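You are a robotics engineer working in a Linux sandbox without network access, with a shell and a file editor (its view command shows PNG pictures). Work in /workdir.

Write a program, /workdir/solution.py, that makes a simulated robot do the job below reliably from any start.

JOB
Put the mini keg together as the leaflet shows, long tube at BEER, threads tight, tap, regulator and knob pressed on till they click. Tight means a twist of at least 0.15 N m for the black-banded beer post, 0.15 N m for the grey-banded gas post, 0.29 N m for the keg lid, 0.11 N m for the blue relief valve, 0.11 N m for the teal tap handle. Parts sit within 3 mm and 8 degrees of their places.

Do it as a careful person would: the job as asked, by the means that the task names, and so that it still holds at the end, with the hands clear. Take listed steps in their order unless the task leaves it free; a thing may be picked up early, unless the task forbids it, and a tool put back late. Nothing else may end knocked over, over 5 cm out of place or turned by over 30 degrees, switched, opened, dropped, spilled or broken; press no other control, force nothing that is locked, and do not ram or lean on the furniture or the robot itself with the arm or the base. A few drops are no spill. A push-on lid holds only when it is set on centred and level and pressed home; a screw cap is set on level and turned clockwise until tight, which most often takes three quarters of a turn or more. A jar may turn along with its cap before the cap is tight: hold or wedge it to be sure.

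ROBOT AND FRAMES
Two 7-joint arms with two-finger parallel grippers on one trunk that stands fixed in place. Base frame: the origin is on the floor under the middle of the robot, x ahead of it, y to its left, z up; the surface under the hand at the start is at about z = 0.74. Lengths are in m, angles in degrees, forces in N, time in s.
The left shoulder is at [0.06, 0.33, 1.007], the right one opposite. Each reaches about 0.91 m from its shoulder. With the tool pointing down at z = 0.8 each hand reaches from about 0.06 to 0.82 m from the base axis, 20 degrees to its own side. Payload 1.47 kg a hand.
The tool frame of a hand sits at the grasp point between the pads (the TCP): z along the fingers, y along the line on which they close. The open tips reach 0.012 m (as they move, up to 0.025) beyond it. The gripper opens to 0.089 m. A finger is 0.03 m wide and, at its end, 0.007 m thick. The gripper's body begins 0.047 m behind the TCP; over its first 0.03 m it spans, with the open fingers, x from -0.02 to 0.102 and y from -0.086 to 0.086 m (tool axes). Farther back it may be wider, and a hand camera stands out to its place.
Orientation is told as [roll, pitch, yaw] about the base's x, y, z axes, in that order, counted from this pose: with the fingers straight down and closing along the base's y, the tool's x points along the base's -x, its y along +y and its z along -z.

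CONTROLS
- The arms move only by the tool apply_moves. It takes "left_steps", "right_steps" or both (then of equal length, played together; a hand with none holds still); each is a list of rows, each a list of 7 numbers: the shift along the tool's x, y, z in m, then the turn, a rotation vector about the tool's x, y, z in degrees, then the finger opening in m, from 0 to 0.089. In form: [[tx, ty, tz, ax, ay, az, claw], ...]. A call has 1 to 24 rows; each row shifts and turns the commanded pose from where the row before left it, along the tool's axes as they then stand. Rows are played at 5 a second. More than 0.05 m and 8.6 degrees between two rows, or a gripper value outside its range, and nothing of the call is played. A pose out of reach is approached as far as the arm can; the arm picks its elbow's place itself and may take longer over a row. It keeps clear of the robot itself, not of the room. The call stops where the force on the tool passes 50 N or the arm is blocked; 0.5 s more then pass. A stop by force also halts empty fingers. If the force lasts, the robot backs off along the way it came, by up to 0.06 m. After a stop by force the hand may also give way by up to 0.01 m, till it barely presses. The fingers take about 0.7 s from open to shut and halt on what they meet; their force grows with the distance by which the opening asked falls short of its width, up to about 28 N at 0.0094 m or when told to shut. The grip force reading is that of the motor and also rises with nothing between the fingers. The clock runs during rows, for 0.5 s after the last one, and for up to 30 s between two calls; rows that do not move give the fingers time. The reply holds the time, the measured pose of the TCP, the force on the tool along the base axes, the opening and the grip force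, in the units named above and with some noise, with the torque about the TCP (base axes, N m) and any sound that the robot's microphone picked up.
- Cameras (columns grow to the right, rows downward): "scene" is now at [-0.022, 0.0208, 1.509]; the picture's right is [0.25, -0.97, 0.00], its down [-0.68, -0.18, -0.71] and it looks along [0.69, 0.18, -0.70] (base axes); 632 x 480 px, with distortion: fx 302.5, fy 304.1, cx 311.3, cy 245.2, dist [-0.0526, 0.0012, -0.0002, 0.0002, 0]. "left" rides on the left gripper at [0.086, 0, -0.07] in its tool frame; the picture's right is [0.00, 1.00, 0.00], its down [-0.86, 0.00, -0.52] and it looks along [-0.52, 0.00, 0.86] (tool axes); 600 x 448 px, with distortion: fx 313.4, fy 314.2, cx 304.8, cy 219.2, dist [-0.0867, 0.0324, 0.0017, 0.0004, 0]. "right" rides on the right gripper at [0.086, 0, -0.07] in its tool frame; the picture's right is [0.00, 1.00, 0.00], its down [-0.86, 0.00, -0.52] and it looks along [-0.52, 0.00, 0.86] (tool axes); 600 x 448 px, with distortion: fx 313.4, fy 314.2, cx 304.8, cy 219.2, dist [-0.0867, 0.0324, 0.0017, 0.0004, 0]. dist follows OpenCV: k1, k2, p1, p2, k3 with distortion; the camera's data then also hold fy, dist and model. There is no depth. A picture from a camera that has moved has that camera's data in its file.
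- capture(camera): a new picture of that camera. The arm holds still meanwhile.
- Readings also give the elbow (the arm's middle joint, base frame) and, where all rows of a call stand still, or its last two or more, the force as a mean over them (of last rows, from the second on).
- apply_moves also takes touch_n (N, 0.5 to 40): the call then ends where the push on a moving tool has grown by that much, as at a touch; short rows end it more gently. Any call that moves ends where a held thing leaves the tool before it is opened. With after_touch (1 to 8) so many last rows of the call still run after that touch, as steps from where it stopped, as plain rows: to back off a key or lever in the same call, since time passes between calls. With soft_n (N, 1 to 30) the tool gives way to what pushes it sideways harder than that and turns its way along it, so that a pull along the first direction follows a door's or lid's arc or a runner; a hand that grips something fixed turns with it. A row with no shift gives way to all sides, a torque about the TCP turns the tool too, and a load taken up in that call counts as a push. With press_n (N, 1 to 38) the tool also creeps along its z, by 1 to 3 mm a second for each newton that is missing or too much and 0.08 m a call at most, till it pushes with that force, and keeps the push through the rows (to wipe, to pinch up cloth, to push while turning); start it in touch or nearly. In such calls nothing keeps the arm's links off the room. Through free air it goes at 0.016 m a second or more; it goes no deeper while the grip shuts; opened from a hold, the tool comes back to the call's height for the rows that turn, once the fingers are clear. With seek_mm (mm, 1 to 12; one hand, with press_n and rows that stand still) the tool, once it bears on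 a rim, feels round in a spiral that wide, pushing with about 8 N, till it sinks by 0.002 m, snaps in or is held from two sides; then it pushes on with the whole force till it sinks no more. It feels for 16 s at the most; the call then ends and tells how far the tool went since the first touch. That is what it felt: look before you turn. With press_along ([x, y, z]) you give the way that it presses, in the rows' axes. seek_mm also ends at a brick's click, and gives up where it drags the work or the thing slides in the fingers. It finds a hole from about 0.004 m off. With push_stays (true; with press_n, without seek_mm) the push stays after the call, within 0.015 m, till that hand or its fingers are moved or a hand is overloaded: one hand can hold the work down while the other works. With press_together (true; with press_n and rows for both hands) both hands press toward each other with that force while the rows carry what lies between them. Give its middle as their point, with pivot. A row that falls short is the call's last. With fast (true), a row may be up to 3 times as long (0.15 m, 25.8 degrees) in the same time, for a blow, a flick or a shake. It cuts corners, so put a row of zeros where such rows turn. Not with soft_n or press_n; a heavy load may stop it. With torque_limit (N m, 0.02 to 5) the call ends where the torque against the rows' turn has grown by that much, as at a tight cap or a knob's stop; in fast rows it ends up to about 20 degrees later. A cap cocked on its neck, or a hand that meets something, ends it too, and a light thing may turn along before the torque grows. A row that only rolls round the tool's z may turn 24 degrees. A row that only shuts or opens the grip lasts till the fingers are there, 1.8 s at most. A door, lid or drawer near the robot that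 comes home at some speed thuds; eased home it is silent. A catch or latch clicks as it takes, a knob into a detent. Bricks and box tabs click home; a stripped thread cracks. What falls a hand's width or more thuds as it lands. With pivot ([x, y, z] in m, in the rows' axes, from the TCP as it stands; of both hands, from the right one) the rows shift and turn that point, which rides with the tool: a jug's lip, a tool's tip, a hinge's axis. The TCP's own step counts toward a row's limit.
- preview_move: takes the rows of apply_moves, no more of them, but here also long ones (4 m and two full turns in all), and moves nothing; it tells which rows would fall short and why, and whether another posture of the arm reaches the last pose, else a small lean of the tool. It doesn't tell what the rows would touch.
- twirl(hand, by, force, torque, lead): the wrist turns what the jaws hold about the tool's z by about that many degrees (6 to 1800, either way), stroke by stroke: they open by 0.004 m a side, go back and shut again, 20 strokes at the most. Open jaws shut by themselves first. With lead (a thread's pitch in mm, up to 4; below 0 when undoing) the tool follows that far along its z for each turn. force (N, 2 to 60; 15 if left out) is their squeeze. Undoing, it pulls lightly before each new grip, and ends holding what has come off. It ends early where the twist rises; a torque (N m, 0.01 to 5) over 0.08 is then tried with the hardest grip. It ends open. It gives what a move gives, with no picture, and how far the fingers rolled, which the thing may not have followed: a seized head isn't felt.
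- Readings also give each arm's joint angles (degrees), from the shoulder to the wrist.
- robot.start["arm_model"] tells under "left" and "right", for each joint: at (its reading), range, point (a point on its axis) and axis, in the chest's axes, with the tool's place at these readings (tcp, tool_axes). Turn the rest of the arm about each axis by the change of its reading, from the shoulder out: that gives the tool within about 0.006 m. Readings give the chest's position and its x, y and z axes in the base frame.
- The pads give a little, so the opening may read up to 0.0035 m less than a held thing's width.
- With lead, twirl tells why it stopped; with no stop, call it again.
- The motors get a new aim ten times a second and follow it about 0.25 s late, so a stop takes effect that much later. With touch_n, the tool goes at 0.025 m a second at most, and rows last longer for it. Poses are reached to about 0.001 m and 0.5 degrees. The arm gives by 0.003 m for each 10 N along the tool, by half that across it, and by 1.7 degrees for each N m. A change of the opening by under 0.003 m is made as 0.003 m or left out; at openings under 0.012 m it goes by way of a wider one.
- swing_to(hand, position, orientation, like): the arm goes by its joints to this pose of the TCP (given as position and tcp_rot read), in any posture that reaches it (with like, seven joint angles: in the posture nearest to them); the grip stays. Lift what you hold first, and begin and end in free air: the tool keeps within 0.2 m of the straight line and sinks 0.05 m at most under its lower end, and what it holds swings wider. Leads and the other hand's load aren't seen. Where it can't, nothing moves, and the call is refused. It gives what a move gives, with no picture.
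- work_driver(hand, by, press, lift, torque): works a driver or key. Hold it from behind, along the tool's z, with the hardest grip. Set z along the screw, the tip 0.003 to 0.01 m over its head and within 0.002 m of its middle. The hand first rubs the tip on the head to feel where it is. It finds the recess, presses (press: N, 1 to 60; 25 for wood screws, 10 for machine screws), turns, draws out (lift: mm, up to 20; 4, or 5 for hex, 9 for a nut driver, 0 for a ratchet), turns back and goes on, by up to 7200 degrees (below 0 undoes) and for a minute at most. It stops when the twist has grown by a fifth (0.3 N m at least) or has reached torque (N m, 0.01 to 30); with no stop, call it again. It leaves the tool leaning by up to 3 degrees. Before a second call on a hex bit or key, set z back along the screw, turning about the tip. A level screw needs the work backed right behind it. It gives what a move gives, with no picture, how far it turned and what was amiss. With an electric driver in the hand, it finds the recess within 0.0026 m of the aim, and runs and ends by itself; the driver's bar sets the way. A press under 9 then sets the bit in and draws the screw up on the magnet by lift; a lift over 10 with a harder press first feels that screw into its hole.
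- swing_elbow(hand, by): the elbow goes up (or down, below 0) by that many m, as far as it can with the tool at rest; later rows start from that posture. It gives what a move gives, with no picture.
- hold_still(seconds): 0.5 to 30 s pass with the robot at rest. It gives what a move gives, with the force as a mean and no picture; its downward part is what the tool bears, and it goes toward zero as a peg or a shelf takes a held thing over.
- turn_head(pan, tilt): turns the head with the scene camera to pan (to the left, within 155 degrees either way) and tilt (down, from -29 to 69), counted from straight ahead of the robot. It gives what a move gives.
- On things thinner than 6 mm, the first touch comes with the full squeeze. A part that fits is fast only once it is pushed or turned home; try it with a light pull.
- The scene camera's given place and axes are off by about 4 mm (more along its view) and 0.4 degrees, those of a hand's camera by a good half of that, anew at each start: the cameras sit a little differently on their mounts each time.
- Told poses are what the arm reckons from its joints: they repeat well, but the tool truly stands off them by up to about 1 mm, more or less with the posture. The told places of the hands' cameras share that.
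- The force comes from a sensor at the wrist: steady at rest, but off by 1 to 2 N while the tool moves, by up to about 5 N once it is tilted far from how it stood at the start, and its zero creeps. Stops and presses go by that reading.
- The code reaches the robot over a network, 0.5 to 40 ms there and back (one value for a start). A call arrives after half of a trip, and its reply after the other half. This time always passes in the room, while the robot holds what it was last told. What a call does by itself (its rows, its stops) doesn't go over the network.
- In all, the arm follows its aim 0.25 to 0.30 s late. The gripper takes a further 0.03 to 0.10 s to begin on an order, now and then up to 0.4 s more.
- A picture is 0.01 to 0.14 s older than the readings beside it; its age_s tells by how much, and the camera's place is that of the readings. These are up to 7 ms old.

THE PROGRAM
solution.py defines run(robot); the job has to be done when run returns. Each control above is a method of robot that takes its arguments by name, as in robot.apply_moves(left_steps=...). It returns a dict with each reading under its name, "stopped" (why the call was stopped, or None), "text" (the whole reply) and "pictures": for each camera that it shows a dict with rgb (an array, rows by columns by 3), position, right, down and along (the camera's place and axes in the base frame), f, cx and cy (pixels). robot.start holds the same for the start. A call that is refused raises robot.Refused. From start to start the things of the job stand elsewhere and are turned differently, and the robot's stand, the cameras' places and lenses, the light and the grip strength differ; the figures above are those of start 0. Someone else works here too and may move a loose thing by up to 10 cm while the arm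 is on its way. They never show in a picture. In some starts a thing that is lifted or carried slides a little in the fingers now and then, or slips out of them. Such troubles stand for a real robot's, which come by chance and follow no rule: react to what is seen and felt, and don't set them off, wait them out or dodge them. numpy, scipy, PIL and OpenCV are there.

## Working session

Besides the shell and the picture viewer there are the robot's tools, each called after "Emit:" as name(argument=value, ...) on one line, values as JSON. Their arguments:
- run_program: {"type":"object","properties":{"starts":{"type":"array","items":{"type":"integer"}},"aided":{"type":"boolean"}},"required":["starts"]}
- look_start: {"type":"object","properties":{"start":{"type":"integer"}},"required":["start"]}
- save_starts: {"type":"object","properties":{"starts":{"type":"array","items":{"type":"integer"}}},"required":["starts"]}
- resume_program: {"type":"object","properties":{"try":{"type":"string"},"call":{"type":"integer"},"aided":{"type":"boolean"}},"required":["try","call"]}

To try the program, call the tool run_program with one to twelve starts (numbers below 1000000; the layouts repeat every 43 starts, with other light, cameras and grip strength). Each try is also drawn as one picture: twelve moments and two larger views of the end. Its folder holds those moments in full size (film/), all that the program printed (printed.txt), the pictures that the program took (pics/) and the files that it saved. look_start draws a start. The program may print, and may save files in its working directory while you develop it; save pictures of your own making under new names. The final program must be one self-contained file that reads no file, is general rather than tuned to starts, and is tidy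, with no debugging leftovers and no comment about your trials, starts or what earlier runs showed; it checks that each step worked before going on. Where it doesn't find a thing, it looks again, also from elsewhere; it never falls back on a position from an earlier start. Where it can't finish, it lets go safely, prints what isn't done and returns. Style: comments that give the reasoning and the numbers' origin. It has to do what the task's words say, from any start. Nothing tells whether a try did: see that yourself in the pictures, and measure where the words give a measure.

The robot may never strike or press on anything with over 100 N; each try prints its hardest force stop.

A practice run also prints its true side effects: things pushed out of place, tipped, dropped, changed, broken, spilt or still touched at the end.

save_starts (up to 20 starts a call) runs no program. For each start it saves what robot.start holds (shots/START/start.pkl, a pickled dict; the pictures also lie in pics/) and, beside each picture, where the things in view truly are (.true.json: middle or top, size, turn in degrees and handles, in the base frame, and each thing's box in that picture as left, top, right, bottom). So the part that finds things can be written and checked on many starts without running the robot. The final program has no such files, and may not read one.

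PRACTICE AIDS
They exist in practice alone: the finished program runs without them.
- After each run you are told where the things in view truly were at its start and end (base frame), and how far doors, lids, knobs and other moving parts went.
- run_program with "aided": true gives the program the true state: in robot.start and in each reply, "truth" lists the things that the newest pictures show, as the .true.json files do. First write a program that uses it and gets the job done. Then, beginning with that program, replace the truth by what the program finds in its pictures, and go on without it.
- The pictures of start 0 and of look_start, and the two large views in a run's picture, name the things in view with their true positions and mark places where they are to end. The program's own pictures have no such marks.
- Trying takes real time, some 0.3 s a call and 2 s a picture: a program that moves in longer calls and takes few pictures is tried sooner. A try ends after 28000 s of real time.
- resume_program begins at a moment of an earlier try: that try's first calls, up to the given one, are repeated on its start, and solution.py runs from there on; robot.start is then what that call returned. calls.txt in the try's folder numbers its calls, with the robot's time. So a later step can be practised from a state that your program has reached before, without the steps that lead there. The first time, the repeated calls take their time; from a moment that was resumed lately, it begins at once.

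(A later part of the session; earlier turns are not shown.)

```bash
cd /workdir; cat src/e_arm.py src/f_plan.py
```

```text
# ---------------------------------------------------------------------------------------------- the arms

class Arm:
    """One arm with its camera."""

    def __init__(self, robot, side):
        self.robot, self.side, self.sign = robot, side, 1 if side == "left" else -1
        self.shoulder = np.array([0.06, 0.33 * self.sign, 1.007])
        self.reply = robot.start
        self.aim = self.position, self.axes  # the commanded pose, which the rows build on
        self.claw = min(self.gap, 0.089)
        self.mount = np.zeros(6)
        self.held = None  # the part in the fingers, in the tool frame
        self.parked = False

    def reading(self, name):
        return np.array(self.reply[f"{self.side}_{name}"], float)

    @property
    def gap(self):
        return float(self.reading("finger_gap"))

    @property
    def position(self):
        return self.reading("position")

    @property
    def axes(self):
        return Rotation.from_euler("xyz", self.reading("tcp_rot"), degrees=True).as_matrix() * [-1, 1, -1]

    @property
    def pose(self):
        """The commanded pose. Its heading is not wrapped: it counts the turns of the last joint."""
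        position, axes = self.aim
        rough = self.azimuth(position) + self.sign * self.reading("joint angles")[6]
        heading = rough + wrap(bearing(axes[:, 1]) + 90 - rough)
        return np.array([*position, heading, np.degrees(np.arctan2(axes[2, 0], -axes[2, 2]))])

    @property
    def load(self):
        """The held part in the base frame."""
        return self.held.moved(self.axes, self.position)

    def azimuth(self, points):
        return bearing(points[..., :3] - self.shoulder)

    def stretch(self, poses):
        """How far shoulder and wrist are apart. The wrist lies 0.247 behind the TCP and 0.076 beside the tool's axis."""
        fingers = axes_of(poses)[..., 2]
        span = poses[..., :3] - 0.247 * fingers - self.shoulder
        along = (span * fingers).sum(-1)
        return np.hypot(np.linalg.norm(span - along[..., None] * fingers, axis=-1) - 0.076, along)

    def within_reach(self, poses):
        """Draws poses that lie too far out toward the shoulder."""
        poses = poses.copy()
        for _ in range(8):
            excess = np.maximum(self.stretch(poses) - REACH, 0)
            poses[..., :3] -= level(self.azimuth(poses)) * excess[..., None]
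        return poses

    def points(self, poses, gap, extra=()):
        """The hand, further points of the tool frame, and the underside of the forearm at each pose."""
        axes = axes_of(poses)
        hand = poses[:, None, :3] + np.vstack([hand_points(round(gap, 3)), *extra]) @ axes.transpose(0, 2, 1)
        fingers = axes[:, :, 2]
        back = self.shoulder - poses[:, :3] + 0.247 * fingers
        wrist = self.shoulder - back + 0.076 * unit(back - fingers * (back * fingers).sum(1, keepdims=True))
        # The forearm is 45 mm in radius; the elbow lies at least 60 mm over the middle of the line to the shoulder.
        spine = wrist[:, None] + (self.shoulder + 0.12 * UP - wrist)[:, None] * np.linspace(0, 0.5, 8)[:, None]
        across = unit(np.cross(back, UP))[:, None]
        return np.hstack([hand] + [spine + 0.045 * (across * np.sin(a) - UP * np.cos(a)) for a in (-1.4, -0.7, 0, 0.7, 1.4)])

    def call(self, control, aim=None, **arguments):
        """The arm rests up to 0.5 mm off its aim, so the aim is reckoned from the rows and only drawn a
        third of the way to the reading. After a stop, or far off, the robot has put it where the tool is."""
        try:
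            self.reply = getattr(self.robot, control)(**arguments)
        except self.robot.Refused as refusal:
            raise Mishap(f"{control} was refused: {refusal}")
        self.aim, stopped = (self.position, self.axes), self.reply["stopped"]
        if aim and not stopped:
            shift, turn = self.position - aim[0], Rotation.from_matrix(aim[1].T @ self.axes).as_rotvec()
            if np.linalg.norm(shift) < 0.002 and np.linalg.norm(turn) < 0.025:
                self.aim = aim[0] + shift / 3, aim[1] @ Rotation.from_rotvec(turn / 3).as_matrix()
        if self.held and "left the tool" in (stopped or ""):
            raise Mishap(f"the {self.held.kind} slipped out")
        return stopped

    def play(self, poses, claws=None, **options):
        """Goes through the poses; returns why it was stopped, or None."""
        return self.send([(pose[:3], axes_of(pose)) for pose in poses], claws, **options)

    def send(self, frames, claws=None, **options):
        self.parked = False
        claws = np.broadcast_to(self.claw if claws is None else claws, len(frames)).clip(0, 0.089)
        for first in range(0, len(frames), 24):
            rows, (position, axes) = [], self.aim
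            for (there, turned), self.claw in zip(frames[first:first + 24], claws[first:]):
                turn = Rotation.from_matrix(axes.T @ turned).as_rotvec(degrees=True)
                rows.append(np.round([*axes.T @ (there - position), *turn, self.claw], 6).tolist())
                position, axes = there, turned
            stopped = self.call("apply_moves", (position, axes), **{f"{self.side}_steps": rows}, **options)
            if stopped:
                return stopped
        return None

    def stay(self, rows=2, claw=None, **options):
        """Rows that stand still: to work the fingers, to press, or to read a mean force."""
        return self.send([self.aim] * rows, claw, **options)

    def line(self, goal, stride=0.03, turn=7.0, settle=0, **options):
        """Moves straight to the pose."""
        return self.play(between(self.pose, goal, stride, turn) + [goal] * settle, **options)

    def lower(self, depth, force, stride=0.002):
        """Goes straight down until it touches something with that force; tells whether it did."""
        return self.line(shifted(self.pose, -depth * UP), stride, touch_n=force) is not None

    def press(self, force, **options):
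        """Presses straight down and lets up again; the arm gives by 0.3 mm a newton. Tells whether something clicked."""
        self.stay(1 if options else 8, press_n=force, press_along=(self.axes.T @ -UP).tolist(), **options)
        clicked = "heard" in self.reply["text"]
        load = self.axes.T @ self.reading("contact_force")
        self.aim = self.position - self.axes @ (load * [0.15, 0.15, 0.3]) * MM, self.axes
        self.send([(self.position, self.axes)] * 2)
        return clicked

    def twist(self, point, claw):
        """The torque on the hand about the upright through that point, read at rest with that opening."""
        if claw != self.claw:
            self.stay(1, claw)
        self.stay(3)
        return (self.reading("wrist_torque") + np.cross(self.position - point, self.reading("contact_force")))[2]

    def raise_elbow(self):
        """The elbow wanders as the arm works, which uses up the wrist's range; this takes it back up."""
        if abs(self.reading("joint angles")[2]) > 40:
            self.call("swing_elbow", hand=self.side, by=0.3)

    def look(self):
        """A picture from the hand, with the fingers left out of all matching."""
        view = View(self.robot.capture(camera=self.side)["pictures"][self.side], self.mount, (self.position, self.axes))
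        for box in finger_boxes(self.gap):
            view.hide(self.position + corners(box + np.array([[-MM], [MM]])) @ self.axes.T)
        return view

    def viewpoint(self, target, heading, tilt, height):
        """A pose with the camera at that height over the target, which then shows above the finger tips."""
        axes = tool_axes(heading, tilt)
        sight = axes @ unit(np.array([-0.34, 0, 1]))
        return self.within_reach(np.array([*target + sight * height / sight[2] - axes @ CAMERA, heading, tilt], float))


def between(start, goal, stride, turn):
    """Poses in even steps from just after the start to the goal."""
    change = goal - start
    count = int(np.ceil(max(np.linalg.norm(change[:3]) / stride, np.hypot(*change[3:]) / turn, 1)))
    return [start + change * share for share in np.arange(1, count + 1) / count]


# ---------------------------------------------------------------------------------------------- planning

WRIST = 165  # how far the heading may lie off the arm's own azimuth: the last joint has 175 either way
Move = namedtuple("Move", "cost arm hold pick place goal")


class Room:
    """What stands on the table, and the choice of grips and poses among it."""

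    def __init__(self, arms):
        self.arms = arms
        self.keg, self.leaflet = Keg(), Leaflet()
        self.loose = []  # the parts that are not on the keg yet
        self.fixtures = []
        self.stand = []

    def fence(self):
        """Keeps the hands away from the neighbouring kits and their cards, half a metre to each side of the keg."""
        x, y = self.keg.place[:2]
        for side, card in ((-1, 0.54), (1, 0.6)):
            self.fixtures += [[x - 0.3, y + side * 0.68, x + 0.4, y + side * 0.68, 0.1, 0.95],
                              [x + 0.29, y + side * card, x + 0.29, y + side * 0.9, 0.09, 1.0]]

    def note_stand(self):
        """The stand shows by what is in it: the long tube at one end, a poppet at the other."""
        feet = np.array([piece.foot for piece in self.loose if TABLE + 0.005 < piece.foot[2] and piece.axis[2] > 0.9])
        if len(feet) > 1:
            spans = apart(feet[:, None], feet)
            a, b = feet[list(np.unravel_index(spans.argmax(), spans.shape))]
            if 0.08 < spans.max() < 0.16:
                reach = unit(at_height(b - a, 0)) * (0.152 - spans.max())
                self.stand = [[*(a - reach)[:2], *(b + reach)[:2], 0.034, STAND]]

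    def clearance(self, points, without=None):
        """For each set of points, the least distance to anything on the table but that part."""
        parts = [column for piece in self.loose if piece is not without for column in piece.columns()]
        columns = parts + list(self.keg.columns()) + self.fixtures + self.stand
        return np.minimum(clearance(points, columns), self.leaflet.clearance(points))

    def costs(self, arm, poses, hold, rise, without=None):
        """How awkward each pose is for working on the held part there; infinite where it can't be done."""
        off_arm = abs(wrap(poses[:, 3] - arm.azimuth(poses)))
        stretch = np.maximum(arm.stretch(poses), arm.stretch(shifted(poses, rise * UP)))
        costs, able = np.full(len(poses), np.inf), np.flatnonzero((off_arm <= WRIST) & (stretch <= REACH))
        if len(able):
            sight = CAMERA + (hold.piece.middle - CAMERA) * np.linspace(0, 0.6, 6)[:, None]
            points = arm.points(poses[able], hold.opening, [sight])
            room = self.clearance(points, without)
            costs[able] = (np.where(room > 0.5 * MM, 3 * (1 - room.clip(0, 0.02) / 0.02) ** 2, np.inf)
                           + (off_arm[able] / 170) ** 4 + 15 * (stretch[able] - 0.6).clip(0)
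                           + 5 * (0.33 - stretch[able]).clip(0))
        return costs

    def best_pose(self, arm, hold, goal, rise, without=None, prefer=None):
        """The best pose of the hand for the held part standing as the goal does, and its cost."""
        headings = np.arange(0, 360, 7.5) if hold.piece.nose is None else np.array([hold.heading(goal.nose)])
        poses = hold.poses(goal.foot, headings)
        costs = self.costs(arm, poses, hold, rise, without)
        if prefer == "room to turn":  # a screw's first stroke follows at once, clockwise
            free = np.isfinite(costs) & (wrap(headings - arm.azimuth(poses)) > 15 - WRIST)
            run = np.cumprod([np.roll(free, shift) for shift in range(24)], axis=0).sum(0)
            costs = costs + 2 * (1 - run / 24) ** 2
        elif prefer is not None:
            costs = costs + abs(wrap(headings - prefer)) / 300
        return costs.min(), poses[costs.argmin()]

    def holds(self, piece):
        """The ways to take the part, the plainest first, each with its cost."""
        for tilt in (0, 5, -5, 10, -10, 15, 20, -20, 25, 30, -30, 35, 40, 45, 50, 55):
            if piece.kind != "gasket" or abs(tilt) <= 10:
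                for turn in (0, 180) if piece.kind in NOSES else (0,):
                    yield abs(tilt) / 15, Hold(piece.kind, tilt, turn)
        # With the spout or gauge in the way of the fingers, the pin on top can be taken from any side.
        for tilt in (0, 10, -10, 20, 30, 40, 50) if piece.kind in NOSES else ():
            for turn in np.arange(0, 360, 15.0):
                yield 3 + abs(tilt) / 15, Hold(piece.kind, tilt, turn, PINS[piece.kind])

    def move(self, piece, goal, step=None, arms=None):
        """The best way to take the part and stand it as the goal does, or None."""
        best = None
        for cost, hold in self.holds(piece):
            for arm in arms or self.arms:
                total = cost + 0.3 * arm.parked
                if best and total >= best.cost:
                    continue
                if step:
                    placing, place = self.best_pose(arm, hold, goal, step.entry - goal.foot[2] + 0.015, piece,
                                                    "room to turn" if step.fixing == "screw" else None)
                else:
                    placing, place = self.best_pose(arm, hold, goal, 0.04, piece)
                if total + placing < (best.cost if best else np.inf):
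                    picking, pick = self.best_pose(arm, hold, piece, hold.rise, piece, place[3])
                    if total + placing + picking < (best.cost if best else np.inf):
                        best = Move(total + placing + picking, arm, hold, pick, place, goal)
        return best

    def goal(self, step):
        """The part as it rests on its place; a tube as far down as the fingers can go with it."""
        held_up = 0.004 if "tube" in step.kind else 0.002 if step.kind == "gasket" else 0
        nose = level(self.keg.place[2] + 180) if step.kind in NOSES else None
        return Piece(step.kind, self.keg.site(step.site, step.rest + held_up), UP, nose)

    def free_spots(self, piece):
        """Places on the table's near half, roomiest first, where a part can be put down to change the grip."""
        spots = self.keg.site(MIDDLE, TABLE) + mesh(np.arange(-0.17, -0.02, 0.02), around(0.26, 0.02), [0])
        room, found = self.clearance(spots[:, None] + 0.015 * UP, piece) - 0.1 * abs(spots[:, 1]), []
        while len(found) < 4 and room.max() > piece.shape.radius:
            found.append(spots[room.argmax()])
            room[apart(spots, found[-1]) < 0.08] = -1
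        return found

    def plan(self, piece, step):
        """The next move for a part: onto the keg, or else to a spot from where that is easy."""
        direct = self.move(piece, self.goal(step), step)
        if direct and direct.cost < 9:
            return direct
        best, least = direct, direct.cost if direct else np.inf
        for spot in self.free_spots(piece):
            for nose in level(np.arange(0, 360, 45.0)) if piece.kind in NOSES else [None]:
                between_stop = Piece(piece.kind, spot, UP, nose)
                first = self.move(piece, between_stop)
                second = first and first.cost + 3 < least and self.move(between_stop, self.goal(step), step)
                if second and first.cost + second.cost + 3 < least:
                    best, least = first, first.cost + second.cost + 3
        if not best:
            raise Mishap(f"no grip reaches the {piece.kind}")
        return best

    def swing(self, arm, hold, foot, through=None):
        """The widest range of headings, highest first, over which the hand can turn the part on its axis."""
        headings = arm.azimuth(foot) + around(WRIST - 5, 10)
        free = np.isfinite(self.costs(arm, hold.poses(foot, headings), hold, 0.01))
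        edges = np.flatnonzero(np.diff([0, *free, 0])).reshape(-1, 2)
        ranges = [(headings[end - 1], headings[first]) for first, end in edges]
        if through is not None:
            ranges = [(high, low) for high, low in ranges if low - 10 <= through <= high + 10] or [(through, through)]
        return max(ranges, key=lambda pair: pair[0] - pair[1], default=(0, 0))
```

```bash
cd /workdir; cat src/g_job.py src/z_dev.py
```

```text
# ---------------------------------------------------------------------------------------------- the work

class Job:
    def __init__(self, robot):
        self.robot = robot
        self.arms = [Arm(robot, "right"), Arm(robot, "left")]
        self.room = Room(self.arms)
        self.keg = self.room.keg
        self.steps = list(STEPS)  # those still to do

    def run(self):
        self.find_keg()
        self.first_look()
        while self.steps:
            self.do(self.steps[0])
            self.steps.pop(0)
        for arm in self.arms:
            self.park(arm)

    def do(self, step):
        for _ in range(6):
            try:
                return self.mount(step)
            except Mishap as mishap:
                print(f"{step.kind}: {mishap}")
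                self.let_go()
                self.survey()
        raise Mishap("too many tries")

    # ------------------------------------------------------------------ getting about

    def fly(self, arm, goal):
        """Goes up, across at the lowest height that leaves 25 mm to everything, and down."""
        arm.raise_elbow()
        start, goal = arm.pose, goal.copy()
        goal[3] = arm.azimuth(goal) + wrap(goal[3] - arm.azimuth(goal))
        stride, turn = (0.04, 8.0) if arm.held else (0.07, 18.0)
        load, most = [arm.held.points()] if arm.held else [], -1
        for height in np.arange(max(start[2], goal[2]), 1.25, 0.015):
            ends = [shifted(pose, (height - pose[2]) * UP) for pose in (start, goal)]
            crossing = arm.within_reach(np.array(ends[:1] + between(*ends, 0.02, 8)))
            room = self.room.clearance(arm.points(crossing, max(arm.gap, arm.claw), load)).min()
            if room > most:
                most, best = room, ends
            if room > 0.025:
                break
        path = []
        for here, there in zip([start] + best, best + [goal]):
            if abs(there - here).max() > 0.002:
                path += between(here, there, stride, turn) + [there]
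        path = arm.within_reach(np.array(path + [goal]))
        if arm.play(path, fast=not arm.held):
            raise Mishap("the arm was stopped on its way")
        if np.linalg.norm(arm.position - path[-1, :3]) > 0.005 or abs(arm.pose - path[-1])[3:].max() > 3:
            arm.call("swing_elbow", hand=arm.side, by=0.3)
            arm.line(path[-1], settle=2)
            if np.linalg.norm(arm.position - path[-1, :3]) > 0.005:
                raise Mishap("the arm fell short")

    def park(self, arm):
        if not arm.parked:
            self.fly(arm, np.array([0.34, 0.58 * arm.sign, 1.1, arm.sign * 30.0, 0]))
            arm.parked = True

    def travel(self, arm, goal):
        for other in self.arms:
            if other is not arm:
                self.park(other)
        self.fly(arm, goal)

    def rise(self, arm, height):
        """Goes straight up, as far as the arm reaches."""
        goal = shifted(arm.pose, height * UP)
        while arm.stretch(goal) > REACH + 0.005 and goal[2] > arm.position[2] + 0.01:
            goal[2] -= 0.005
        arm.line(goal, stride=0.02)

    def let_go(self):
        for arm in self.arms:
            if not arm.parked:
                arm.held = None
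                arm.stay(1, claw=max(arm.claw, arm.gap + 0.012))
                self.rise(arm, 0.04)

    # ------------------------------------------------------------------ looking round

    def find_keg(self):
        """Spots the keg and the leaflet with the head, well enough to steer clear of them."""
        for arm in self.arms:
            arm.claw = 0.0
            self.park(arm)
        self.robot.turn_head(pan=0, tilt=50)
        scene = View(self.robot.capture(camera="scene")["pictures"]["scene"])
        if self.keg.spot(scene) < 0.3:
            raise Mishap("the keg was not seen")
        self.room.leaflet.fit([scene], self.keg.place + [0.22, 0, 0], 0.08, 14)

    def first_look(self):
        """Each hand looks at the keg from three sides, which also tells how its camera sits, and over its half of the table."""
        seen_at, views = self.keg.place.copy(), []
        for arm in self.arms:
            target, close = self.keg.site(MIDDLE, DECK + 0.012), []
            for turn, tilt, height in ((-100, 0, 0.2), (100, 0, 0.2), (0, 20, 0.17)):
                self.travel(arm, arm.viewpoint(target, arm.azimuth(target) + turn, tilt, height))
                close.append(arm.look())
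            self.keg.place, _ = self.keg.fit(close, 0.018, 9)
            wide = self.sweep(arm)
            arm.mount = self.keg.calibrate(close, finger_tip(wide))
            for view in wide:
                view.remount(arm.mount)
            views += close + wide
        # The head sees the leaflet off by as much as the keg.
        self.room.leaflet.fit(views, self.room.leaflet.place + (self.keg.place - seen_at) * [1, 1, 0], 0.008, 2)
        self.room.fence()
        self.take_stock(views)

    def sweep(self, arm):
        """Pictures of the arm's half of the table from four places."""
        views, arm.claw = [], 0.0
        for ahead, aside in ((0.15, 0.13), (0.13, 0.34), (-0.04, 0.34), (-0.06, 0.1)):
            self.travel(arm, arm.viewpoint(self.keg.site(MIDDLE, TABLE) + [ahead, aside * arm.sign, 0], 0.0, 22.0, 0.38))
            views.append(arm.look())
        return views

    def survey(self):
        self.take_stock([view for arm in sorted(self.arms, key=lambda arm: arm.parked) for view in self.sweep(arm)])

    def take_stock(self, views):
        wanted = [step.kind for step in self.steps]
        spots = self.keg.site(MIDDLE, TABLE) + mesh(around(0.26, 0.004), around(0.48, 0.004), [0])
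        spots = spots[(apart(spots, self.keg.place) > 0.105) & (self.room.leaflet.clearance(spots[:, None]) > 0.005)]
        found = []
        for kind in dict.fromkeys(wanted):
            for lift in (IN_STAND[kind] - TABLE, 0) if kind in IN_STAND else (0,):
                found += standing(views, self.keg, kind, spots + lift * UP, 4)
        self.room.loose = []
        for score, piece in sorted(found, key=lambda pair: -pair[0]):
            if score > 0.12 and piece.kind in wanted and all(apart(piece.foot, other.foot) > 0.015 for other in self.room.loose):
                wanted.remove(piece.kind)
                self.room.loose.append(piece)
        self.room.note_stand()

    # ------------------------------------------------------------------ one part

    def mount(self, step):
        arm, hold = self.fetch(step)
        self.set_on(arm, hold, step)
        if step.fixing == "screw":
            arm, hold = self.screw(arm, hold, step)
        elif step.fixing == "snap":
            self.snap(arm, hold, step)
        self.release(arm, hold)
        self.check(arm, step)
        if step.kind != "gasket":
            self.keg.tops[step.site] = (FLANGE, DECK) if "tube" in step.kind else (SHAPES[step.kind], step.home)

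    def fetch(self, step):
        """Brings the part over its place, by way of the table if no one grip serves both ends."""
        for _ in range(6):
            piece = next((piece for piece in self.room.loose if piece.kind == step.kind), None)
            if not piece:
                raise Mishap("it was not found")
            move = self.room.plan(piece, step)
            if not self.take(move, piece):
                continue
            if move.goal.foot[2] > TABLE + 0.02:
                self.hover(move.arm, move.hold, step, move.place[3])
                return move.arm, move.hold
            self.put_down(move)
        raise Mishap("it could not be fetched")

    def take(self, move, piece):
        """Looks at the part from just over it and grips it. Tells False if it stands elsewhere than planned for."""
        arm, hold = move.arm, move.hold
        arm.claw = hold.opening
        self.travel(arm, shifted(move.pick, hold.rise * UP))
        found = self.confirm(arm.look(), piece)
        turned = 0 if piece.nose is None else wrap(bearing(found.nose) - bearing(piece.nose))
        moved = apart(found.foot, piece.foot)
        piece.foot, piece.nose = found.foot, found.nose
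        if moved > 0.005 or abs(turned) > 10:
            return False
        pose = hold.poses(piece.foot, np.array([arm.pose[3] + turned]))[0]
        above = shifted(pose, (hold.rise - 0.01) * UP)
        if arm.play(between(arm.pose, above, 0.005, 5) + between(above, pose, 0.005, 5) + [pose], touch_n=5):
            raise Mishap("the fingers met something on the way down")
        arm.stay(1, claw=0.0)
        if abs(arm.gap - hold.width) > 0.004:
            raise Mishap(f"the fingers shut to {arm.gap / MM:.0f} mm")
        # The pads have drawn it to their middle; along them it is where it was seen.
        taken = piece.moved(arm.axes.T, -arm.axes.T @ arm.position)
        taken.foot[1] = hold.piece.foot[1]
        arm.held = hold.piece = taken
        self.room.loose.remove(piece)
        self.rise(arm, 0.035)
        return True

    def confirm(self, view, piece):
        score, found = refit([view], self.keg, piece, 0.008)
        if score < 0.15:
            raise Mishap("it is no longer where it was")
        return found

    def put_down(self, move):
        arm = move.arm
        self.fly(arm, shifted(move.place, 0.02 * UP))
        arm.lower(0.025, 2.5)
        self.room.loose.append(arm.load)
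        self.room.loose[-1].foot[2], self.room.loose[-1].axis = TABLE, UP
        self.release(arm, move.hold)

    def release(self, arm, hold):
        arm.held = None
        arm.stay(1, claw=hold.opening - 0.004)
        self.rise(arm, hold.rise)

    def hover(self, arm, hold, step, heading):
        """Holds the part off to the side of its place as the camera sees it, so that both show."""
        pose = hold.poses(self.keg.site(step.site, step.entry), np.array([heading]))[0]
        sight = unit(hold.piece.foot - CAMERA)
        aside = axes_of(pose) @ np.cross(sight, [0, 1, 0]) * (min(self.keg.tops[step.site][0].radius, 0.023) + max(hold.piece.shape.radius, 0.014))
        if step.kind == "long tube":  # its end has to show against bare steel: behind the port, away from the labels
            aside = 0.022 * level(heading + 90)
            aside *= np.sign(aside @ (self.keg.site(MIDDLE, 0) + 0.07 * level(self.keg.place[2]) - pose[:3]))
        self.fly(arm, shifted(pose, aside + (0.008 + max(0, -aside[2])) * UP))

    def sight(self, arm, hold, step):
        """Measures the part in the hand and its place on the keg in one picture, so that the camera's errors cancel."""
        view = arm.look()
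        arm.held = hold.piece = in_hand(view, hold.piece)
        view.hide(arm.load.points())
        place, fit = self.keg.fit([view], 0.0045, 0)
        if fit < 0.2:
            raise Mishap("the keg is no longer where it was")
        self.keg.place = place
        shape, z = self.keg.tops[step.site]
        foot, fit = locate(view, shape, self.keg.site(step.site, z), 0.0014)
        return (foot + self.keg.site(step.site, z)) / 2 if fit > 0.25 else self.keg.site(step.site, z)

    def set_on(self, arm, hold, step):
        """Lowers the part onto its place until it touches, and checks by the depth that it went in."""
        target = self.sight(arm, hold, step)
        heading = arm.pose[3]
        if step.kind in NOSES:
            heading += wrap(hold.heading(self.room.goal(step).nose) - heading)
        rest = self.room.goal(step).foot[2]
        over = hold.poses(at_height(target, step.entry + 0.004), np.array([heading]))[0]
        arm.line(shifted(over, (arm.pose[2] - over[2]) * UP), stride=0.02)
        for miss in [np.zeros(3), *(2 * MM * level(heading + np.arange(0, 360, 60.0)))]:
            arm.line(shifted(over, miss), stride=0.01, settle=1)
            if step.kind == "long tube":
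                # Too long a lever to push or feel round with. Once its tip is in, it goes down along its own axis.
                if not arm.lower(0.012, 3):
                    axis = arm.load.axis
                    arm.line(shifted(arm.pose, axis * (rest - arm.load.foot[2]) / axis[2]), 0.005, touch_n=8)
            else:
                # A push slides it in over the chamfers; from farther off it has to feel for the hole.
                arm.lower(step.entry + 0.004 - rest + (0.004 if step.fixing else 0.001), 7)
                if arm.load.foot[2] > rest + 0.003:
                    arm.press(8, seek_mm=4)
            if arm.load.foot[2] < rest + 0.003:
                return
            arm.line(shifted(arm.pose, (over[2] - arm.pose[2]) * UP), stride=0.01)
        raise Mishap("it would not go in")

    def snap(self, arm, hold, step):
        """Presses the part down until it clicks; if it slides in the pads, with the finger tips on its top."""
        if arm.press(26):
            return
        self.release(arm, hold)
        top = self.keg.site(step.site, step.rest + hold.piece.shape.height + 0.004)
        heading, tilt = arm.pose[3:]
        corner = np.array([-0.015 * np.clip(tilt / 5, -1, 1), 0, tip_depth(0)])
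        arm.stay(1, claw=0.0)
        arm.line(np.array([*top - tool_axes(heading, tilt) @ corner, heading, tilt]), stride=0.01)
        if not (arm.lower(0.009, 2.5) and arm.press(28)):
            raise Mishap("it did not click")

    def screw(self, arm, hold, step):
        """Turns the part clockwise stroke by stroke: fast and with a light grip until the twist rises, then slowly."""
        foot, turned, snug = arm.load.foot, 0.0, False
        high, low = self.room.swing(arm, hold, foot, arm.pose[3])
        light, wide = arm.gap - 0.004, arm.gap + 0.01
        arm.held = None
        while turned < 2400:
            if arm.pose[3] < low + 30 and turned:
                arm.stay(1, claw=wide)
                back = high - arm.pose[3]
                back -= back % 60 if "post" in step.kind else 0  # by whole flats of the hexagon
                if back < 30:
                    raise Mishap("there is no room to turn it")
                headings = arm.pose[3] + np.linspace(0, back, 1 + int(np.ceil(back / 20)))
                arm.play(hold.poses(foot, np.append(headings[1:], [headings[-1]] * 2)), fast=True)
            if snug:
                slack = arm.twist(foot, wide)
                needed = max(1.3 * step.twist - abs(arm.twist(foot, 0.0) - slack), 0.03)
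                _, done = self.stroke(arm, hold, step, foot, max(low, arm.pose[3] - 48), 2.0, needed)
                if abs(arm.twist(foot, 0.0) - slack) > 1.2 * step.twist:
                    return arm, hold
                snug = done < 20
            else:
                arm.stay(1, claw=light)
                snug, done = self.stroke(arm, hold, step, foot, low, 23.5 if abs(hold.tilt) < 2 else 12, 0.07)
            turned += max(done, 10)
        raise Mishap("it does not get tight")

    def stroke(self, arm, hold, step, foot, low, stride, limit):
        """Turns down to that heading, following the thread. Tells whether the twist stopped it, and how far it went."""
        start = arm.pose[3]
        headings = np.linspace(start, low, 1 + max(1, int(np.ceil((start - low) / stride))))[1:]
        feet = foot - np.outer(np.minimum((start - headings) / 360 * step.pitch, foot[2] - step.home), UP)
        stopped = arm.play(hold.poses(feet, headings), torque_limit=limit, fast=stride > 8.5)
        done = start - arm.pose[3]
        foot[2] = max(step.home, foot[2] - done / 360 * step.pitch)
        return stopped is not None, done

    def check(self, arm, step):
        arm.look()


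def run(robot):
    job = Job(robot)
    try:
        job.run()
    except Mishap as mishap:
        job.let_go()
        print(f"Not finished ({mishap}); left to do:", ", ".join(step.kind for step in job.steps))


# ============================== development only ==============================
import re, pickle, time, traceback, builtins, os
np.set_printoptions(precision=4, suppress=True, linewidth=200)
NAMES={'long dip tube':'long tube','short dip tube':'short tube','poppet':'poppet','grey-banded gas post':'gas post','black-banded beer post':'beer post','lid gasket':'gasket','keg lid':'lid','blue relief valve':'valve','black beer tap':'tap','grey gas regulator':'regulator','teal tap handle':'handle','yellow pressure knob':'knob'}
class DEV: job=None; n=0; calls=0; t=0; tag=''; truth=None; T={}; log=None; cheat=False
def note(*a):
    if DEV.log is None: DEV.log=open('log.txt','w')
    builtins.print(*a,file=DEV.log,flush=True)
def print(*a): note('!!',*a); builtins.print('t%.0f'%DEV.t,*a)
def truefoot(t):
    n=NAMES[t['name']]; c=np.array(t['centre']); off={'tap':0.016,'regulator':0.0045}.get(n,0)
    return at_height(c-off*level(np.array(t['yaw']-90.)),t['foot_top_z'][0])
class Spy:
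    def __init__(s,r): s.r=r; s.start=r.start; s.Refused=r.Refused; s.last=r.start
    def __getattr__(s,name):
        def f(**k):
            out=getattr(s.r,name)(**k); DEV.calls+=1
            if name=='capture':
                c=k['camera']; p=dict(out['pictures'][c]); DEV.n+=1; DEV.truth=out.get('truth'); j=DEV.job
                a=[a for a in j.arms if a.side==c]
                fr=[f.name for f in traceback.extract_stack()[:-1] if f.name not in('look','f','wrapped')][-1]
                p.update(cam=c,tag=fr+' '+(j.steps[0].kind if j.steps else ''),truth=DEV.truth,call=DEV.calls,read={kk:v for kk,v in s.last.items() if kk not in('pictures','truth')},
                         keg=j.keg.place.copy(),todo=len(j.steps),leaflet=j.room.leaflet.place.copy(),mount=a[0].mount.copy() if a else None,
                         held=a and a[0].held and (a[0].held.kind,a[0].held.foot.copy(),a[0].held.axis.copy(),a[0].held.nose),
                         loose=[(q.kind,q.foot.copy(),q.axis.copy(),q.nose) for q in j.room.loose])
                pickle.dump(p,open('p%03d.pkl'%DEV.n,'wb')); note('#%d   pic %03d %s'%(DEV.calls,DEV.n,p['tag']))
                for t in DEV.truth or []:
                    if t['name'] in NAMES and a and a[0].held and NAMES[t['name']]==a[0].held.kind and np.linalg.norm(np.array(t['centre'])-a[0].load.middle)<0.04:
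                        note('      in hand true-believed (heading frame)',(tool_axes(a[0].pose[3],0.).T@(truefoot(t)+UP*a[0].held.shape.height/2-a[0].load.middle)*[1000,1000,-1000]).round(1),'tilt',t['tilt'],'nose',None if a[0].held.nose is None else wrap(t['yaw']-90-bearing(a[0].load.nose)).round())
                return out
            s.last=out; DEV.t=out['t']; h=k.get('hand') or ('left' if 'left_steps' in k else 'right')
            extra=[l for l in out['text'].split('\n') if not l.startswith(('left','right','chest','head','t:','truth','stopped'))]
            R=Rotation.from_euler('xyz',out[h+'_tcp_rot'],degrees=True).as_matrix()*[-1,1,-1]
            fr=[f.name for f in traceback.extract_stack()[:-1] if f.name not in('call','send','play','line','stay','f','wrapped')][-1]
            note('#%d t%.1f %s %s n%d'%(DEV.calls,out['t'],h[0],fr if name=='apply_moves' else name,len(k.get(h+'_steps',[]))),','.join('%s=%s'%(kk[:6],np.round(np.array(v,float),2)) for kk,v in k.items() if 'steps' not in kk and kk!='hand' and v is not False),
                 '%.4f %.4f %.4f'%tuple(out[h+'_position']),'h%.1f t%.1f'%(wrap(bearing(R[:,1])+90),np.degrees(np.arctan2(R[2,0],-R[2,2]))),'F%.1f,%.1f,%.1f'%tuple(out[h+'_contact_force']),'T%.2f,%.2f,%.2f'%tuple(out[h+'_wrist_torque']) if fr in('twist','press','stroke') else '','g%.1f/%.0f'%(out[h+'_finger_gap']*1000,out[h+'_gripper_force']),
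                 'q3=%.0f q7=%.0f'%(out[h+'_joint angles'][2],out[h+'_joint angles'][6]),re.sub(r' \(\w+ hand\)|stopped in |the force on the tool changed by as much as was asked|; the commanded.*','',out['stopped'] or '')[:110],*[e[:200] for e in extra])
            return out
        return f
def true_pieces(truth):
    return [(Piece(NAMES[t['name']],truefoot(t),UP,level(t['yaw']-90.) if NAMES[t['name']] in NOSES else None),t) for t in truth or [] if t['name'] in NAMES]
def wrap_method(cls,name,after=None,before=None):
    old=getattr(cls,name)
    def wrapped(self,*a,**k):
        if before: before(self,*a)
        r=old(self,*a,**k)
        if after:
            o=after(self,r,*a)
            if o is not None: r=o
        return r
    setattr(cls,name,wrapped)
_look=Arm.look
def look(self):
    v=_look(self); v.truth=DEV.truth; return v
Arm.look=look
def after_stock(job,r,views):
    T={}
    for v in views:
        for p,t in true_pieces(v.truth): T[(p.kind,tuple(t['centre']))]=(p,t)
    want=[s.kind for s in job.steps]; good=[]
    for p,t in T.values():
        if p.kind not in want or (apart(p.foot,job.keg.place)<0.08 and p.foot[2]>0.76): continue
        m=[q for q in job.room.loose if q.kind==p.kind and np.linalg.norm(q.middle-p.middle)<0.006 and (p.nose is None or p.nose@q.nose>0.96)]
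        if t['tilt']>5: print('LYING',p.kind,t['centre'],t['tilt'],t['yaw'])
        elif not m and not DEV.cheat: print('MISSED',p.kind,(p.foot-job.keg.site(0,0)).round(3))
        if t['tilt']<=5: good.append(m[0] if m else p)
    if T and DEV.cheat: job.room.loose=good; job.room.note_stand()
    note('stock',[(q.kind,q.foot.round(3).tolist()) for q in job.room.loose],'keg',job.keg.place,'leaflet',job.room.leaflet.place)
_stock=Job.take_stock
def take_stock(job,views):
    if not DEV.cheat: _stock(job,views)
    else: job.room.loose=[]
    after_stock(job,None,views)
Job.take_stock=take_stock
def before_survey(job):
    DEV.surveys=getattr(DEV,'surveys',0)+1
    if DEV.surveys>DEV.most: raise RuntimeError('dev stop')
DEV.most=0
wrap_method(Job,'survey',None,before_survey)
def after_confirm(job,r,view,piece):
    c=[(p,t) for p,t in true_pieces(view.truth) if p.kind==piece.kind]
    if c:
        p,t=min(c,key=lambda c:apart(c[0].foot,piece.foot)); note('      confirm err',((r.foot-p.foot)*1000).round(1),'nose',None if p.nose is None else wrap(bearing(r.nose)-bearing(p.nose)).round(),'moved',(apart(p.foot,piece.foot)*1000).round())
        if DEV.cheat and (apart(r.foot,p.foot)>0.003 or (p.nose is not None and p.nose@r.nose<0.99)): print('BAD CONFIRM',p.kind); return p
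wrap_method(Job,'confirm',after_confirm)
def after_plan(room,m,piece,step): note('== plan',piece.kind,m.arm.side,'cost %.1f tilt %.0f width %.0f'%(m.cost,m.hold.tilt,m.hold.width*1000),'pick',m.pick,'place',m.place)
wrap_method(Room,'plan',after_plan)
def before_set(job,r,arm,hold,step): note('      SET aim err',((DEV.target-arm.load.foot)*1000).round(1)[:2],'heading frame',(tool_axes(arm.pose[3],0.).T@(DEV.target-arm.load.foot)*1000).round(1)[:2],'foot z %.4f'%arm.load.foot[2])
wrap_method(Job,'set_on',before_set)
def before_sight(job,arm,hold,step): DEV.f0=hold.piece.foot.copy(); DEV.k0=job.keg.place.copy()
def after_sight(job,r,arm,hold,step): DEV.target=r; note('      sight: in hand moved',((hold.piece.foot-DEV.f0)*1000).round(1),'lean %.1f %.1f'%(hold.tilt-arm.pose[4],np.degrees(hold.piece.axis[1])),'keg moved',((job.keg.place-DEV.k0)*1000).round(1),'site',((r-job.keg.site(step.site,r[2]))*1000).round(1))
wrap_method(Job,'sight',after_sight,before_sight)
def after_check(job,r,arm,step):
    for p,t in true_pieces(DEV.truth):
        if p.kind==step.kind and apart(p.foot,job.keg.site(step.site,0))<0.04:
            e=(p.foot-job.keg.site(step.site,step.home))*1000; note('      CHECK',step.kind,e.round(1),'tilt',t['tilt'],'yaw',t['yaw'])
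            if abs(e[2])>1.6: print('NOT HOME',step.kind,e.round(1))
wrap_method(Job,'check',after_check)
_init=Job.__init__
def init(self,robot): _init(self,robot); DEV.job=self
Job.__init__=init
_run=run
def run(robot):
    t0=time.time(); DEV.cheat=CHEAT
    try: _run(Spy(robot))
    except Exception: note(traceback.format_exc()); builtins.print(traceback.format_exc()[-400:] if 'dev stop' not in traceback.format_exc() else 'dev stop')
    builtins.print('real %.0f cpu %.0f'%(time.time()-t0,time.process_time()))
```

```bash
cd /workdir; cat tmp/dev.py tmp/sel.py tmp/t27.py tmp/t28.py tmp/t15.py; ls tmp runs; df -h /workdir | tail -1; nproc
```

```text
import pickle,glob,sys,re,time
for _f in sorted(glob.glob('/workdir/src/[a-y]*_*.py')): exec(open(_f).read())
np.set_printoptions(precision=4,suppress=True,linewidth=200)
NAMES={'long dip tube':'long tube','short dip tube':'short tube','poppet':'poppet','grey-banded gas post':'gas post','black-banded beer post':'beer post','lid gasket':'gasket','keg lid':'lid','blue relief valve':'valve','black beer tap':'tap','grey gas regulator':'regulator','teal tap handle':'handle','yellow pressure knob':'knob'}
def load(run,pat=''):
    out=[]
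    for f in sorted(glob.glob(glob.glob('/workdir/runs/%s'%run)[0]+'/p[0-9]*.pkl')):
        p=pickle.load(open(f,'rb')); p['no']=f[-7:-4]
        if re.search(pat,p['no']+' '+p['tag']): out.append(p)
    return out
def truefoot(t):
    n=NAMES[t['name']]; c=np.array(t['centre']); off={'tap':0.016,'regulator':0.0045}.get(n,0)
    return at_height(c-off*level(np.array(t['yaw']-90.)),t['foot_top_z'][0])
def crop(v,shape,foot,axis=UP,size=260,half=None,draw=True,label=''):
    axis=np.array(axis,float); mid=foot+axis*shape.height/2; c=v.project(mid); d=np.linalg.norm(mid-v.position)
    half=half or 1.25*np.hypot(shape.radius,shape.height/2)/d*v.focal[0]+4; k=size/2/half
    M=np.array([[k,0,size/2-k*c[0]],[0,k,size/2-k*c[1]]]); im=cv2.warpAffine(v.rgb,M,(size,size),flags=cv2.INTER_CUBIC)
    im=(255*np.clip(im/max(np.percentile(im,98),60),0,1)**0.8).astype(np.uint8)
    if draw:
      for idx,fr,(P,T,*_) in v.frames(shape,foot[None],axis[None],True):
        for q in v.project(foot+P@fr[0]): cv2.circle(im,tuple(int(x) for x in np.round(16*(k*(q-c)+size/2))),8,(255,0,255),-1,cv2.LINE_AA,4)
    cv2.putText(im,label,(2,12),0,0.4,(255,255,0)); return im
def sheet(ims,cols,name='a'):
    ims=list(ims)
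    while len(ims)%cols: ims.append(ims[0]*0)
    cv2.imwrite('/workdir/tmp/%s.png'%name,np.vstack([np.hstack(ims[i:i+cols]) for i in range(0,len(ims),cols)])[...,::-1])
def local(v,shape,foot,r=0.008,axis=UP):
    for rad,st,fine in ((r,0.0007,False),(0.0012,0.0003,True),(0.0003,0.0001,True)):
        F=foot+square_grid(rad,st); s,_=v.match(shape,F,axis,fine); foot=F[s.argmax()]
    return foot,s.max()
def kegtruth(ps):
    for p in ps:
        for t in p['truth'] or []:
            if t['name']=='mini keg': return np.array([*t['centre'][:2],0.9])
def calib(ps,k,shapes=None,verbose=False):
    vs=[View(p) for p in ps]; S=shapes or (PORT,NECK,PORT); mount=np.zeros(6); kp=np.array([k[0],k[1],0.])
    pts=lambda kp:[np.array([kp[0],kp[1],0.9])+s*0.068*level(np.array(90+kp[2])) for s in (-1,0,1)]
    for it in range(2):
        obs=[]
        for v in vs:
            v.remount(mount)
            for i,(sh,f) in enumerate(zip(S,pts(kp))):
                g,s=local(v,sh,f,0.009 if it==0 else 0.002); px=v.project(g+UP*sh.height)
                if s>0.25 and 10<px[0]<590 and 10<px[1]<(270 if abs(px[0]-300)<60 else 330): obs.append((v,i,px,s))
        def res(x):
            r=[]
            for v,i,px,s in obs:
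                v.remount(x[:6]); r+=list((v.project(pts(x[6:])[i]+UP*S[i].height)-px)/0.5)
            return np.r_[r,x[:3]/0.003,x[3:6]/0.005]
        o=least_squares(res,np.r_[mount,kp],x_scale=[.001]*8+[.1],loss='soft_l1'); mount,kp=o.x[:6],o.x[6:]
    r=res(o.x)[:-6]*0.5
    if verbose: print('mount',mount*1000,'keg',(kp[:2]-k[:2])*1000,'%.2f'%kp[2],'n',len(obs),'rms %.2f'%r.std(),'s',np.round([o_[3] for o_ in obs],2))
    return mount,kp,vs
def frame_of(rpy): return Rotation.from_euler('xyz', rpy, degrees=True).as_matrix() @ np.diag([-1.,1,-1])
def handview(p,m):
    v=View(p,m); r=p['read']; h=p['cam']; R=frame_of(r[h+'_tcp_rot']); v.hand=(np.array(r[h+"_position"]),R)
    for b in finger_boxes(r[h+'_finger_gap']): v.hide(corners(b+np.array([[-1],[1]])*0.001)@R.T+r[h+'_position'])
    return v
def alltruth(ps):
    T={}
    for p in ps:
        for t in p['truth']:
            if t['name'] in NAMES: T[(t['name'],tuple(t['centre']))]=t
    return list(T.values())
def keg_at(p):
    k=Keg(); k.place=p['keg'].copy()
    for st in STEPS[:len(STEPS)-p['todo']]:
        if st.kind!='gasket': k.tops[st.site]=(FLANGE,DECK) if 'tube' in st.kind else (SHAPES[st.kind],st.home)
    return k
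def overlay(v,items,c,half,size=400,label='',gamma=0.7):
    k=size/2/half; M=np.array([[k,0,size/2-k*c[0]],[0,k,size/2-k*c[1]]]); im=cv2.warpAffine(v.rgb,M,(size,size),flags=cv2.INTER_CUBIC)
    im=(255*np.clip(im/max(np.percentile(im,98),60),0,1)**gamma).astype(np.uint8)
    for shape,foot,axis,*col in items:
      for idx,fr,(P,T,*_) in v.frames(shape,foot[None],np.array(axis)[None],True):
        for q in v.project(foot+P@fr[0]): cv2.circle(im,tuple(int(x) for x in np.round(16*(k*(q-c)+size/2))),8,col[0] if col else (255,0,255),-1,cv2.LINE_AA,4)
    cv2.putText(im,label,(2,12),0,0.45,(255,255,0)); return im
import pickle,numpy as np,sys,glob,cv2,re
d,pat=sys.argv[1:3]; cols=int(sys.argv[3]) if len(sys.argv)>3 else 4; sc=float(sys.argv[4]) if len(sys.argv)>4 else 0.75
crop=list(map(int,sys.argv[5].split(','))) if len(sys.argv)>5 else None
d=glob.glob('/workdir/runs/%s*'%d)[0]
ims=[]
for f in sorted(glob.glob(d+'/p[0-9]*.pkl')):
    p=pickle.load(open(f,'rb'))
    if re.search(pat,f[-7:-4]+' '+p['tag']):
        im=p['rgb'][:448,:600]
        if crop: im=im[crop[1]:crop[3],crop[0]:crop[2]]
        im=cv2.resize(im,None,fx=sc,fy=sc,interpolation=cv2.INTER_AREA if sc<1 else cv2.INTER_CUBIC); cv2.putText(im,f[-7:-4]+' '+p['cam'][0]+' '+p['tag'],(3,12),0,0.45,(255,255,0)); ims.append(im)
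while len(ims)%cols: ims.append(ims[0]*0)
cv2.imwrite('/workdir/tmp/a.png',np.vstack([np.hstack(ims[i:i+cols]) for i in range(0,len(ims),cols)])[...,::-1])
exec(open('/workdir/tmp/dev.py').read())
data=[]
for run in ['021_start14','022_start14']:
    ps=load(run); m=ps[-1]['mount']
    for p in load(run,'take poppet'):
        v=handview(p,m); t=min([t for t in p['truth'] if t['name']=='poppet'],key=lambda t:np.linalg.norm(t['centre']-v.hand[0])); data.append((v,truefoot(t)))
def sc(b):
    S=Shape(b); return np.mean([locate(v,S,f,0.004)[1] for v,f in data])
print(sc([(8, 2.3, 2.3, "white"), (16, 6, 6, "white"), (21, 5.5, 3.5, "white"), (25, 3.5, 3.2, "white")]))
x=np.array([5.6,17,6.2,19,2.7]); mk=lambda x:[(8,2.3,2.3,'white'),(x[1],x[0],x[0],'white'),(x[3],x[2],x[2],'white'),(25,x[2],x[4],'white')]
b=sc(mk(x))
for it in range(3):
    for i,d in enumerate((0.3,1,0.3,1,0.3)):
        for s in(-1,1):
            y=x.copy(); y[i]+=s*d
            if y[1]<y[3]:
                c=sc(mk(y))
                if c>b: b,x=c,y
    print(b,x)
exec(open('/workdir/tmp/dev.py').read())
ims=[]
for run,pat in [('023_start0','sight (gas|beer|reg|knob|hand|tap)'),('023_start14','sight (beer|tap|hand)')]:
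    ps=load(run)
    for p in load(run,pat):
        nxt=ps[int(p['no'])] if int(p['no'])<len(ps) else p
        v=handview(p,p['mount']); k=keg_at(p); k.place=nxt['keg']; st=STEPS[len(STEPS)-p['todo']]
        L=Piece(*p['held']).moved(v.hand[1],v.hand[0])
        items=[(s,k.site(si,z),UP) for si,(s,z) in k.tops.items()]+[(*s,(0,255,0)) for s in L.solids()]
        ims.append(overlay(v,items,np.array([303,225]),110,size=520,label=run+' '+p['no']+p['tag']))
sheet(ims,3)
exec(open('/workdir/tmp/dev.py').read())
sys.path.insert(0,'tmp'); from lay import things
class R: pass
for st in range(int(sys.argv[1]),int(sys.argv[2])):
    T=things(st); k=[t for t in T if t['name']=='mini keg']
    if not k: continue
    r=R(); r.start=pickle.load(open('shots/%d/start.pkl'%st,'rb')); arms=[Arm(r,'right'),Arm(r,'left')]
    room=Room(arms); room.keg.place=np.array([*k[0]['centre'][:2],0.]); room.fence()
    f=room.leaflet.fit([View(r.start['pictures']['scene'])],room.keg.place+[0.215,0,0],0.064,12); L='L%.2f%s'%(f,(room.leaflet.place-room.keg.place).round(3))
    for t in T:
        if t['name'] in NAMES and not t['tilt']: n=NAMES[t['name']]; room.loose.append(Piece(n,truefoot(t),UP,level(t['yaw']-90.) if n in NOSES else None))
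    room.note_stand(); out=[]; t0=time.time()
    for step in STEPS:
        c=[p for p in room.loose if p.kind==step.kind]
        if c:
            try:
                m=room.plan(c[0],step); s='%s:%s%.0f/%.1f'%(step.kind[:6],m.arm.side[0],m.hold.tilt,m.cost)+('p' if m.hold.width<0.009 else '')+('*' if m.goal.foot[2]<0.75 else '')
                if step.fixing=='screw': s+='(%s)'%','.join('%.0f'%-np.diff(room.swing(a,Hold(step.kind,0),room.goal(step).foot))[0] for a in arms)
                (m.cost>5 or '*' in s) and out.append(s+str((c[0].foot-room.keg.site(0,0))[:2]))
            except Mishap as e: out.append('!!%s %s nose %s'%(e,(c[0].foot-room.keg.site(0,0))[:2],c[0].nose is not None and bearing(c[0].nose).round()))
            room.loose.remove(c[0])
        if step.kind!='gasket': room.keg.tops[step.site]=(FLANGE,DECK) if 'tube' in step.kind else (SHAPES[step.kind],step.home)
    print(st,L,room.keg.place[:2],'%.0fs'%(time.time()-t0),' '.join(out))
runs:
003_start0
004_start0
005_start0
006_start6
007_start6
008_start14
009_start14
010_start14
011_start14
012_start14
013_start14
014_start14
015_start0
015_start11
015_start19
015_start2
015_start21
015_start26
015_start27
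015_start9
016_start2
017_start0
017_start14
018_start14
019_start14
020_start14
021_start14
022_start0
022_start14
023_start0
023_start14

tmp:
a.png
b.png
base.py
build.sh
dev.py
ed.py
exp.py
lay.py
lg.sh
m.png
mont.py
mounts.pkl
run.py
run_hand.py
sel.py
stats.py
t1.py
t10.py
t11.py
t12.py
t13.py
t14.py
t15.py
t16.py
t17.py
t18.py
t19.py
t2.py
t20.py
t21.py
t22.py
t23.py
t24.py
t25.py
t26.py
t27.py
t28.py
t3.py
t4.py
t5.py
t6.py
t7.py
t8.py
t9.py
x1.py
/dev/vda        252G  2.5G   79G   3% /
2
```

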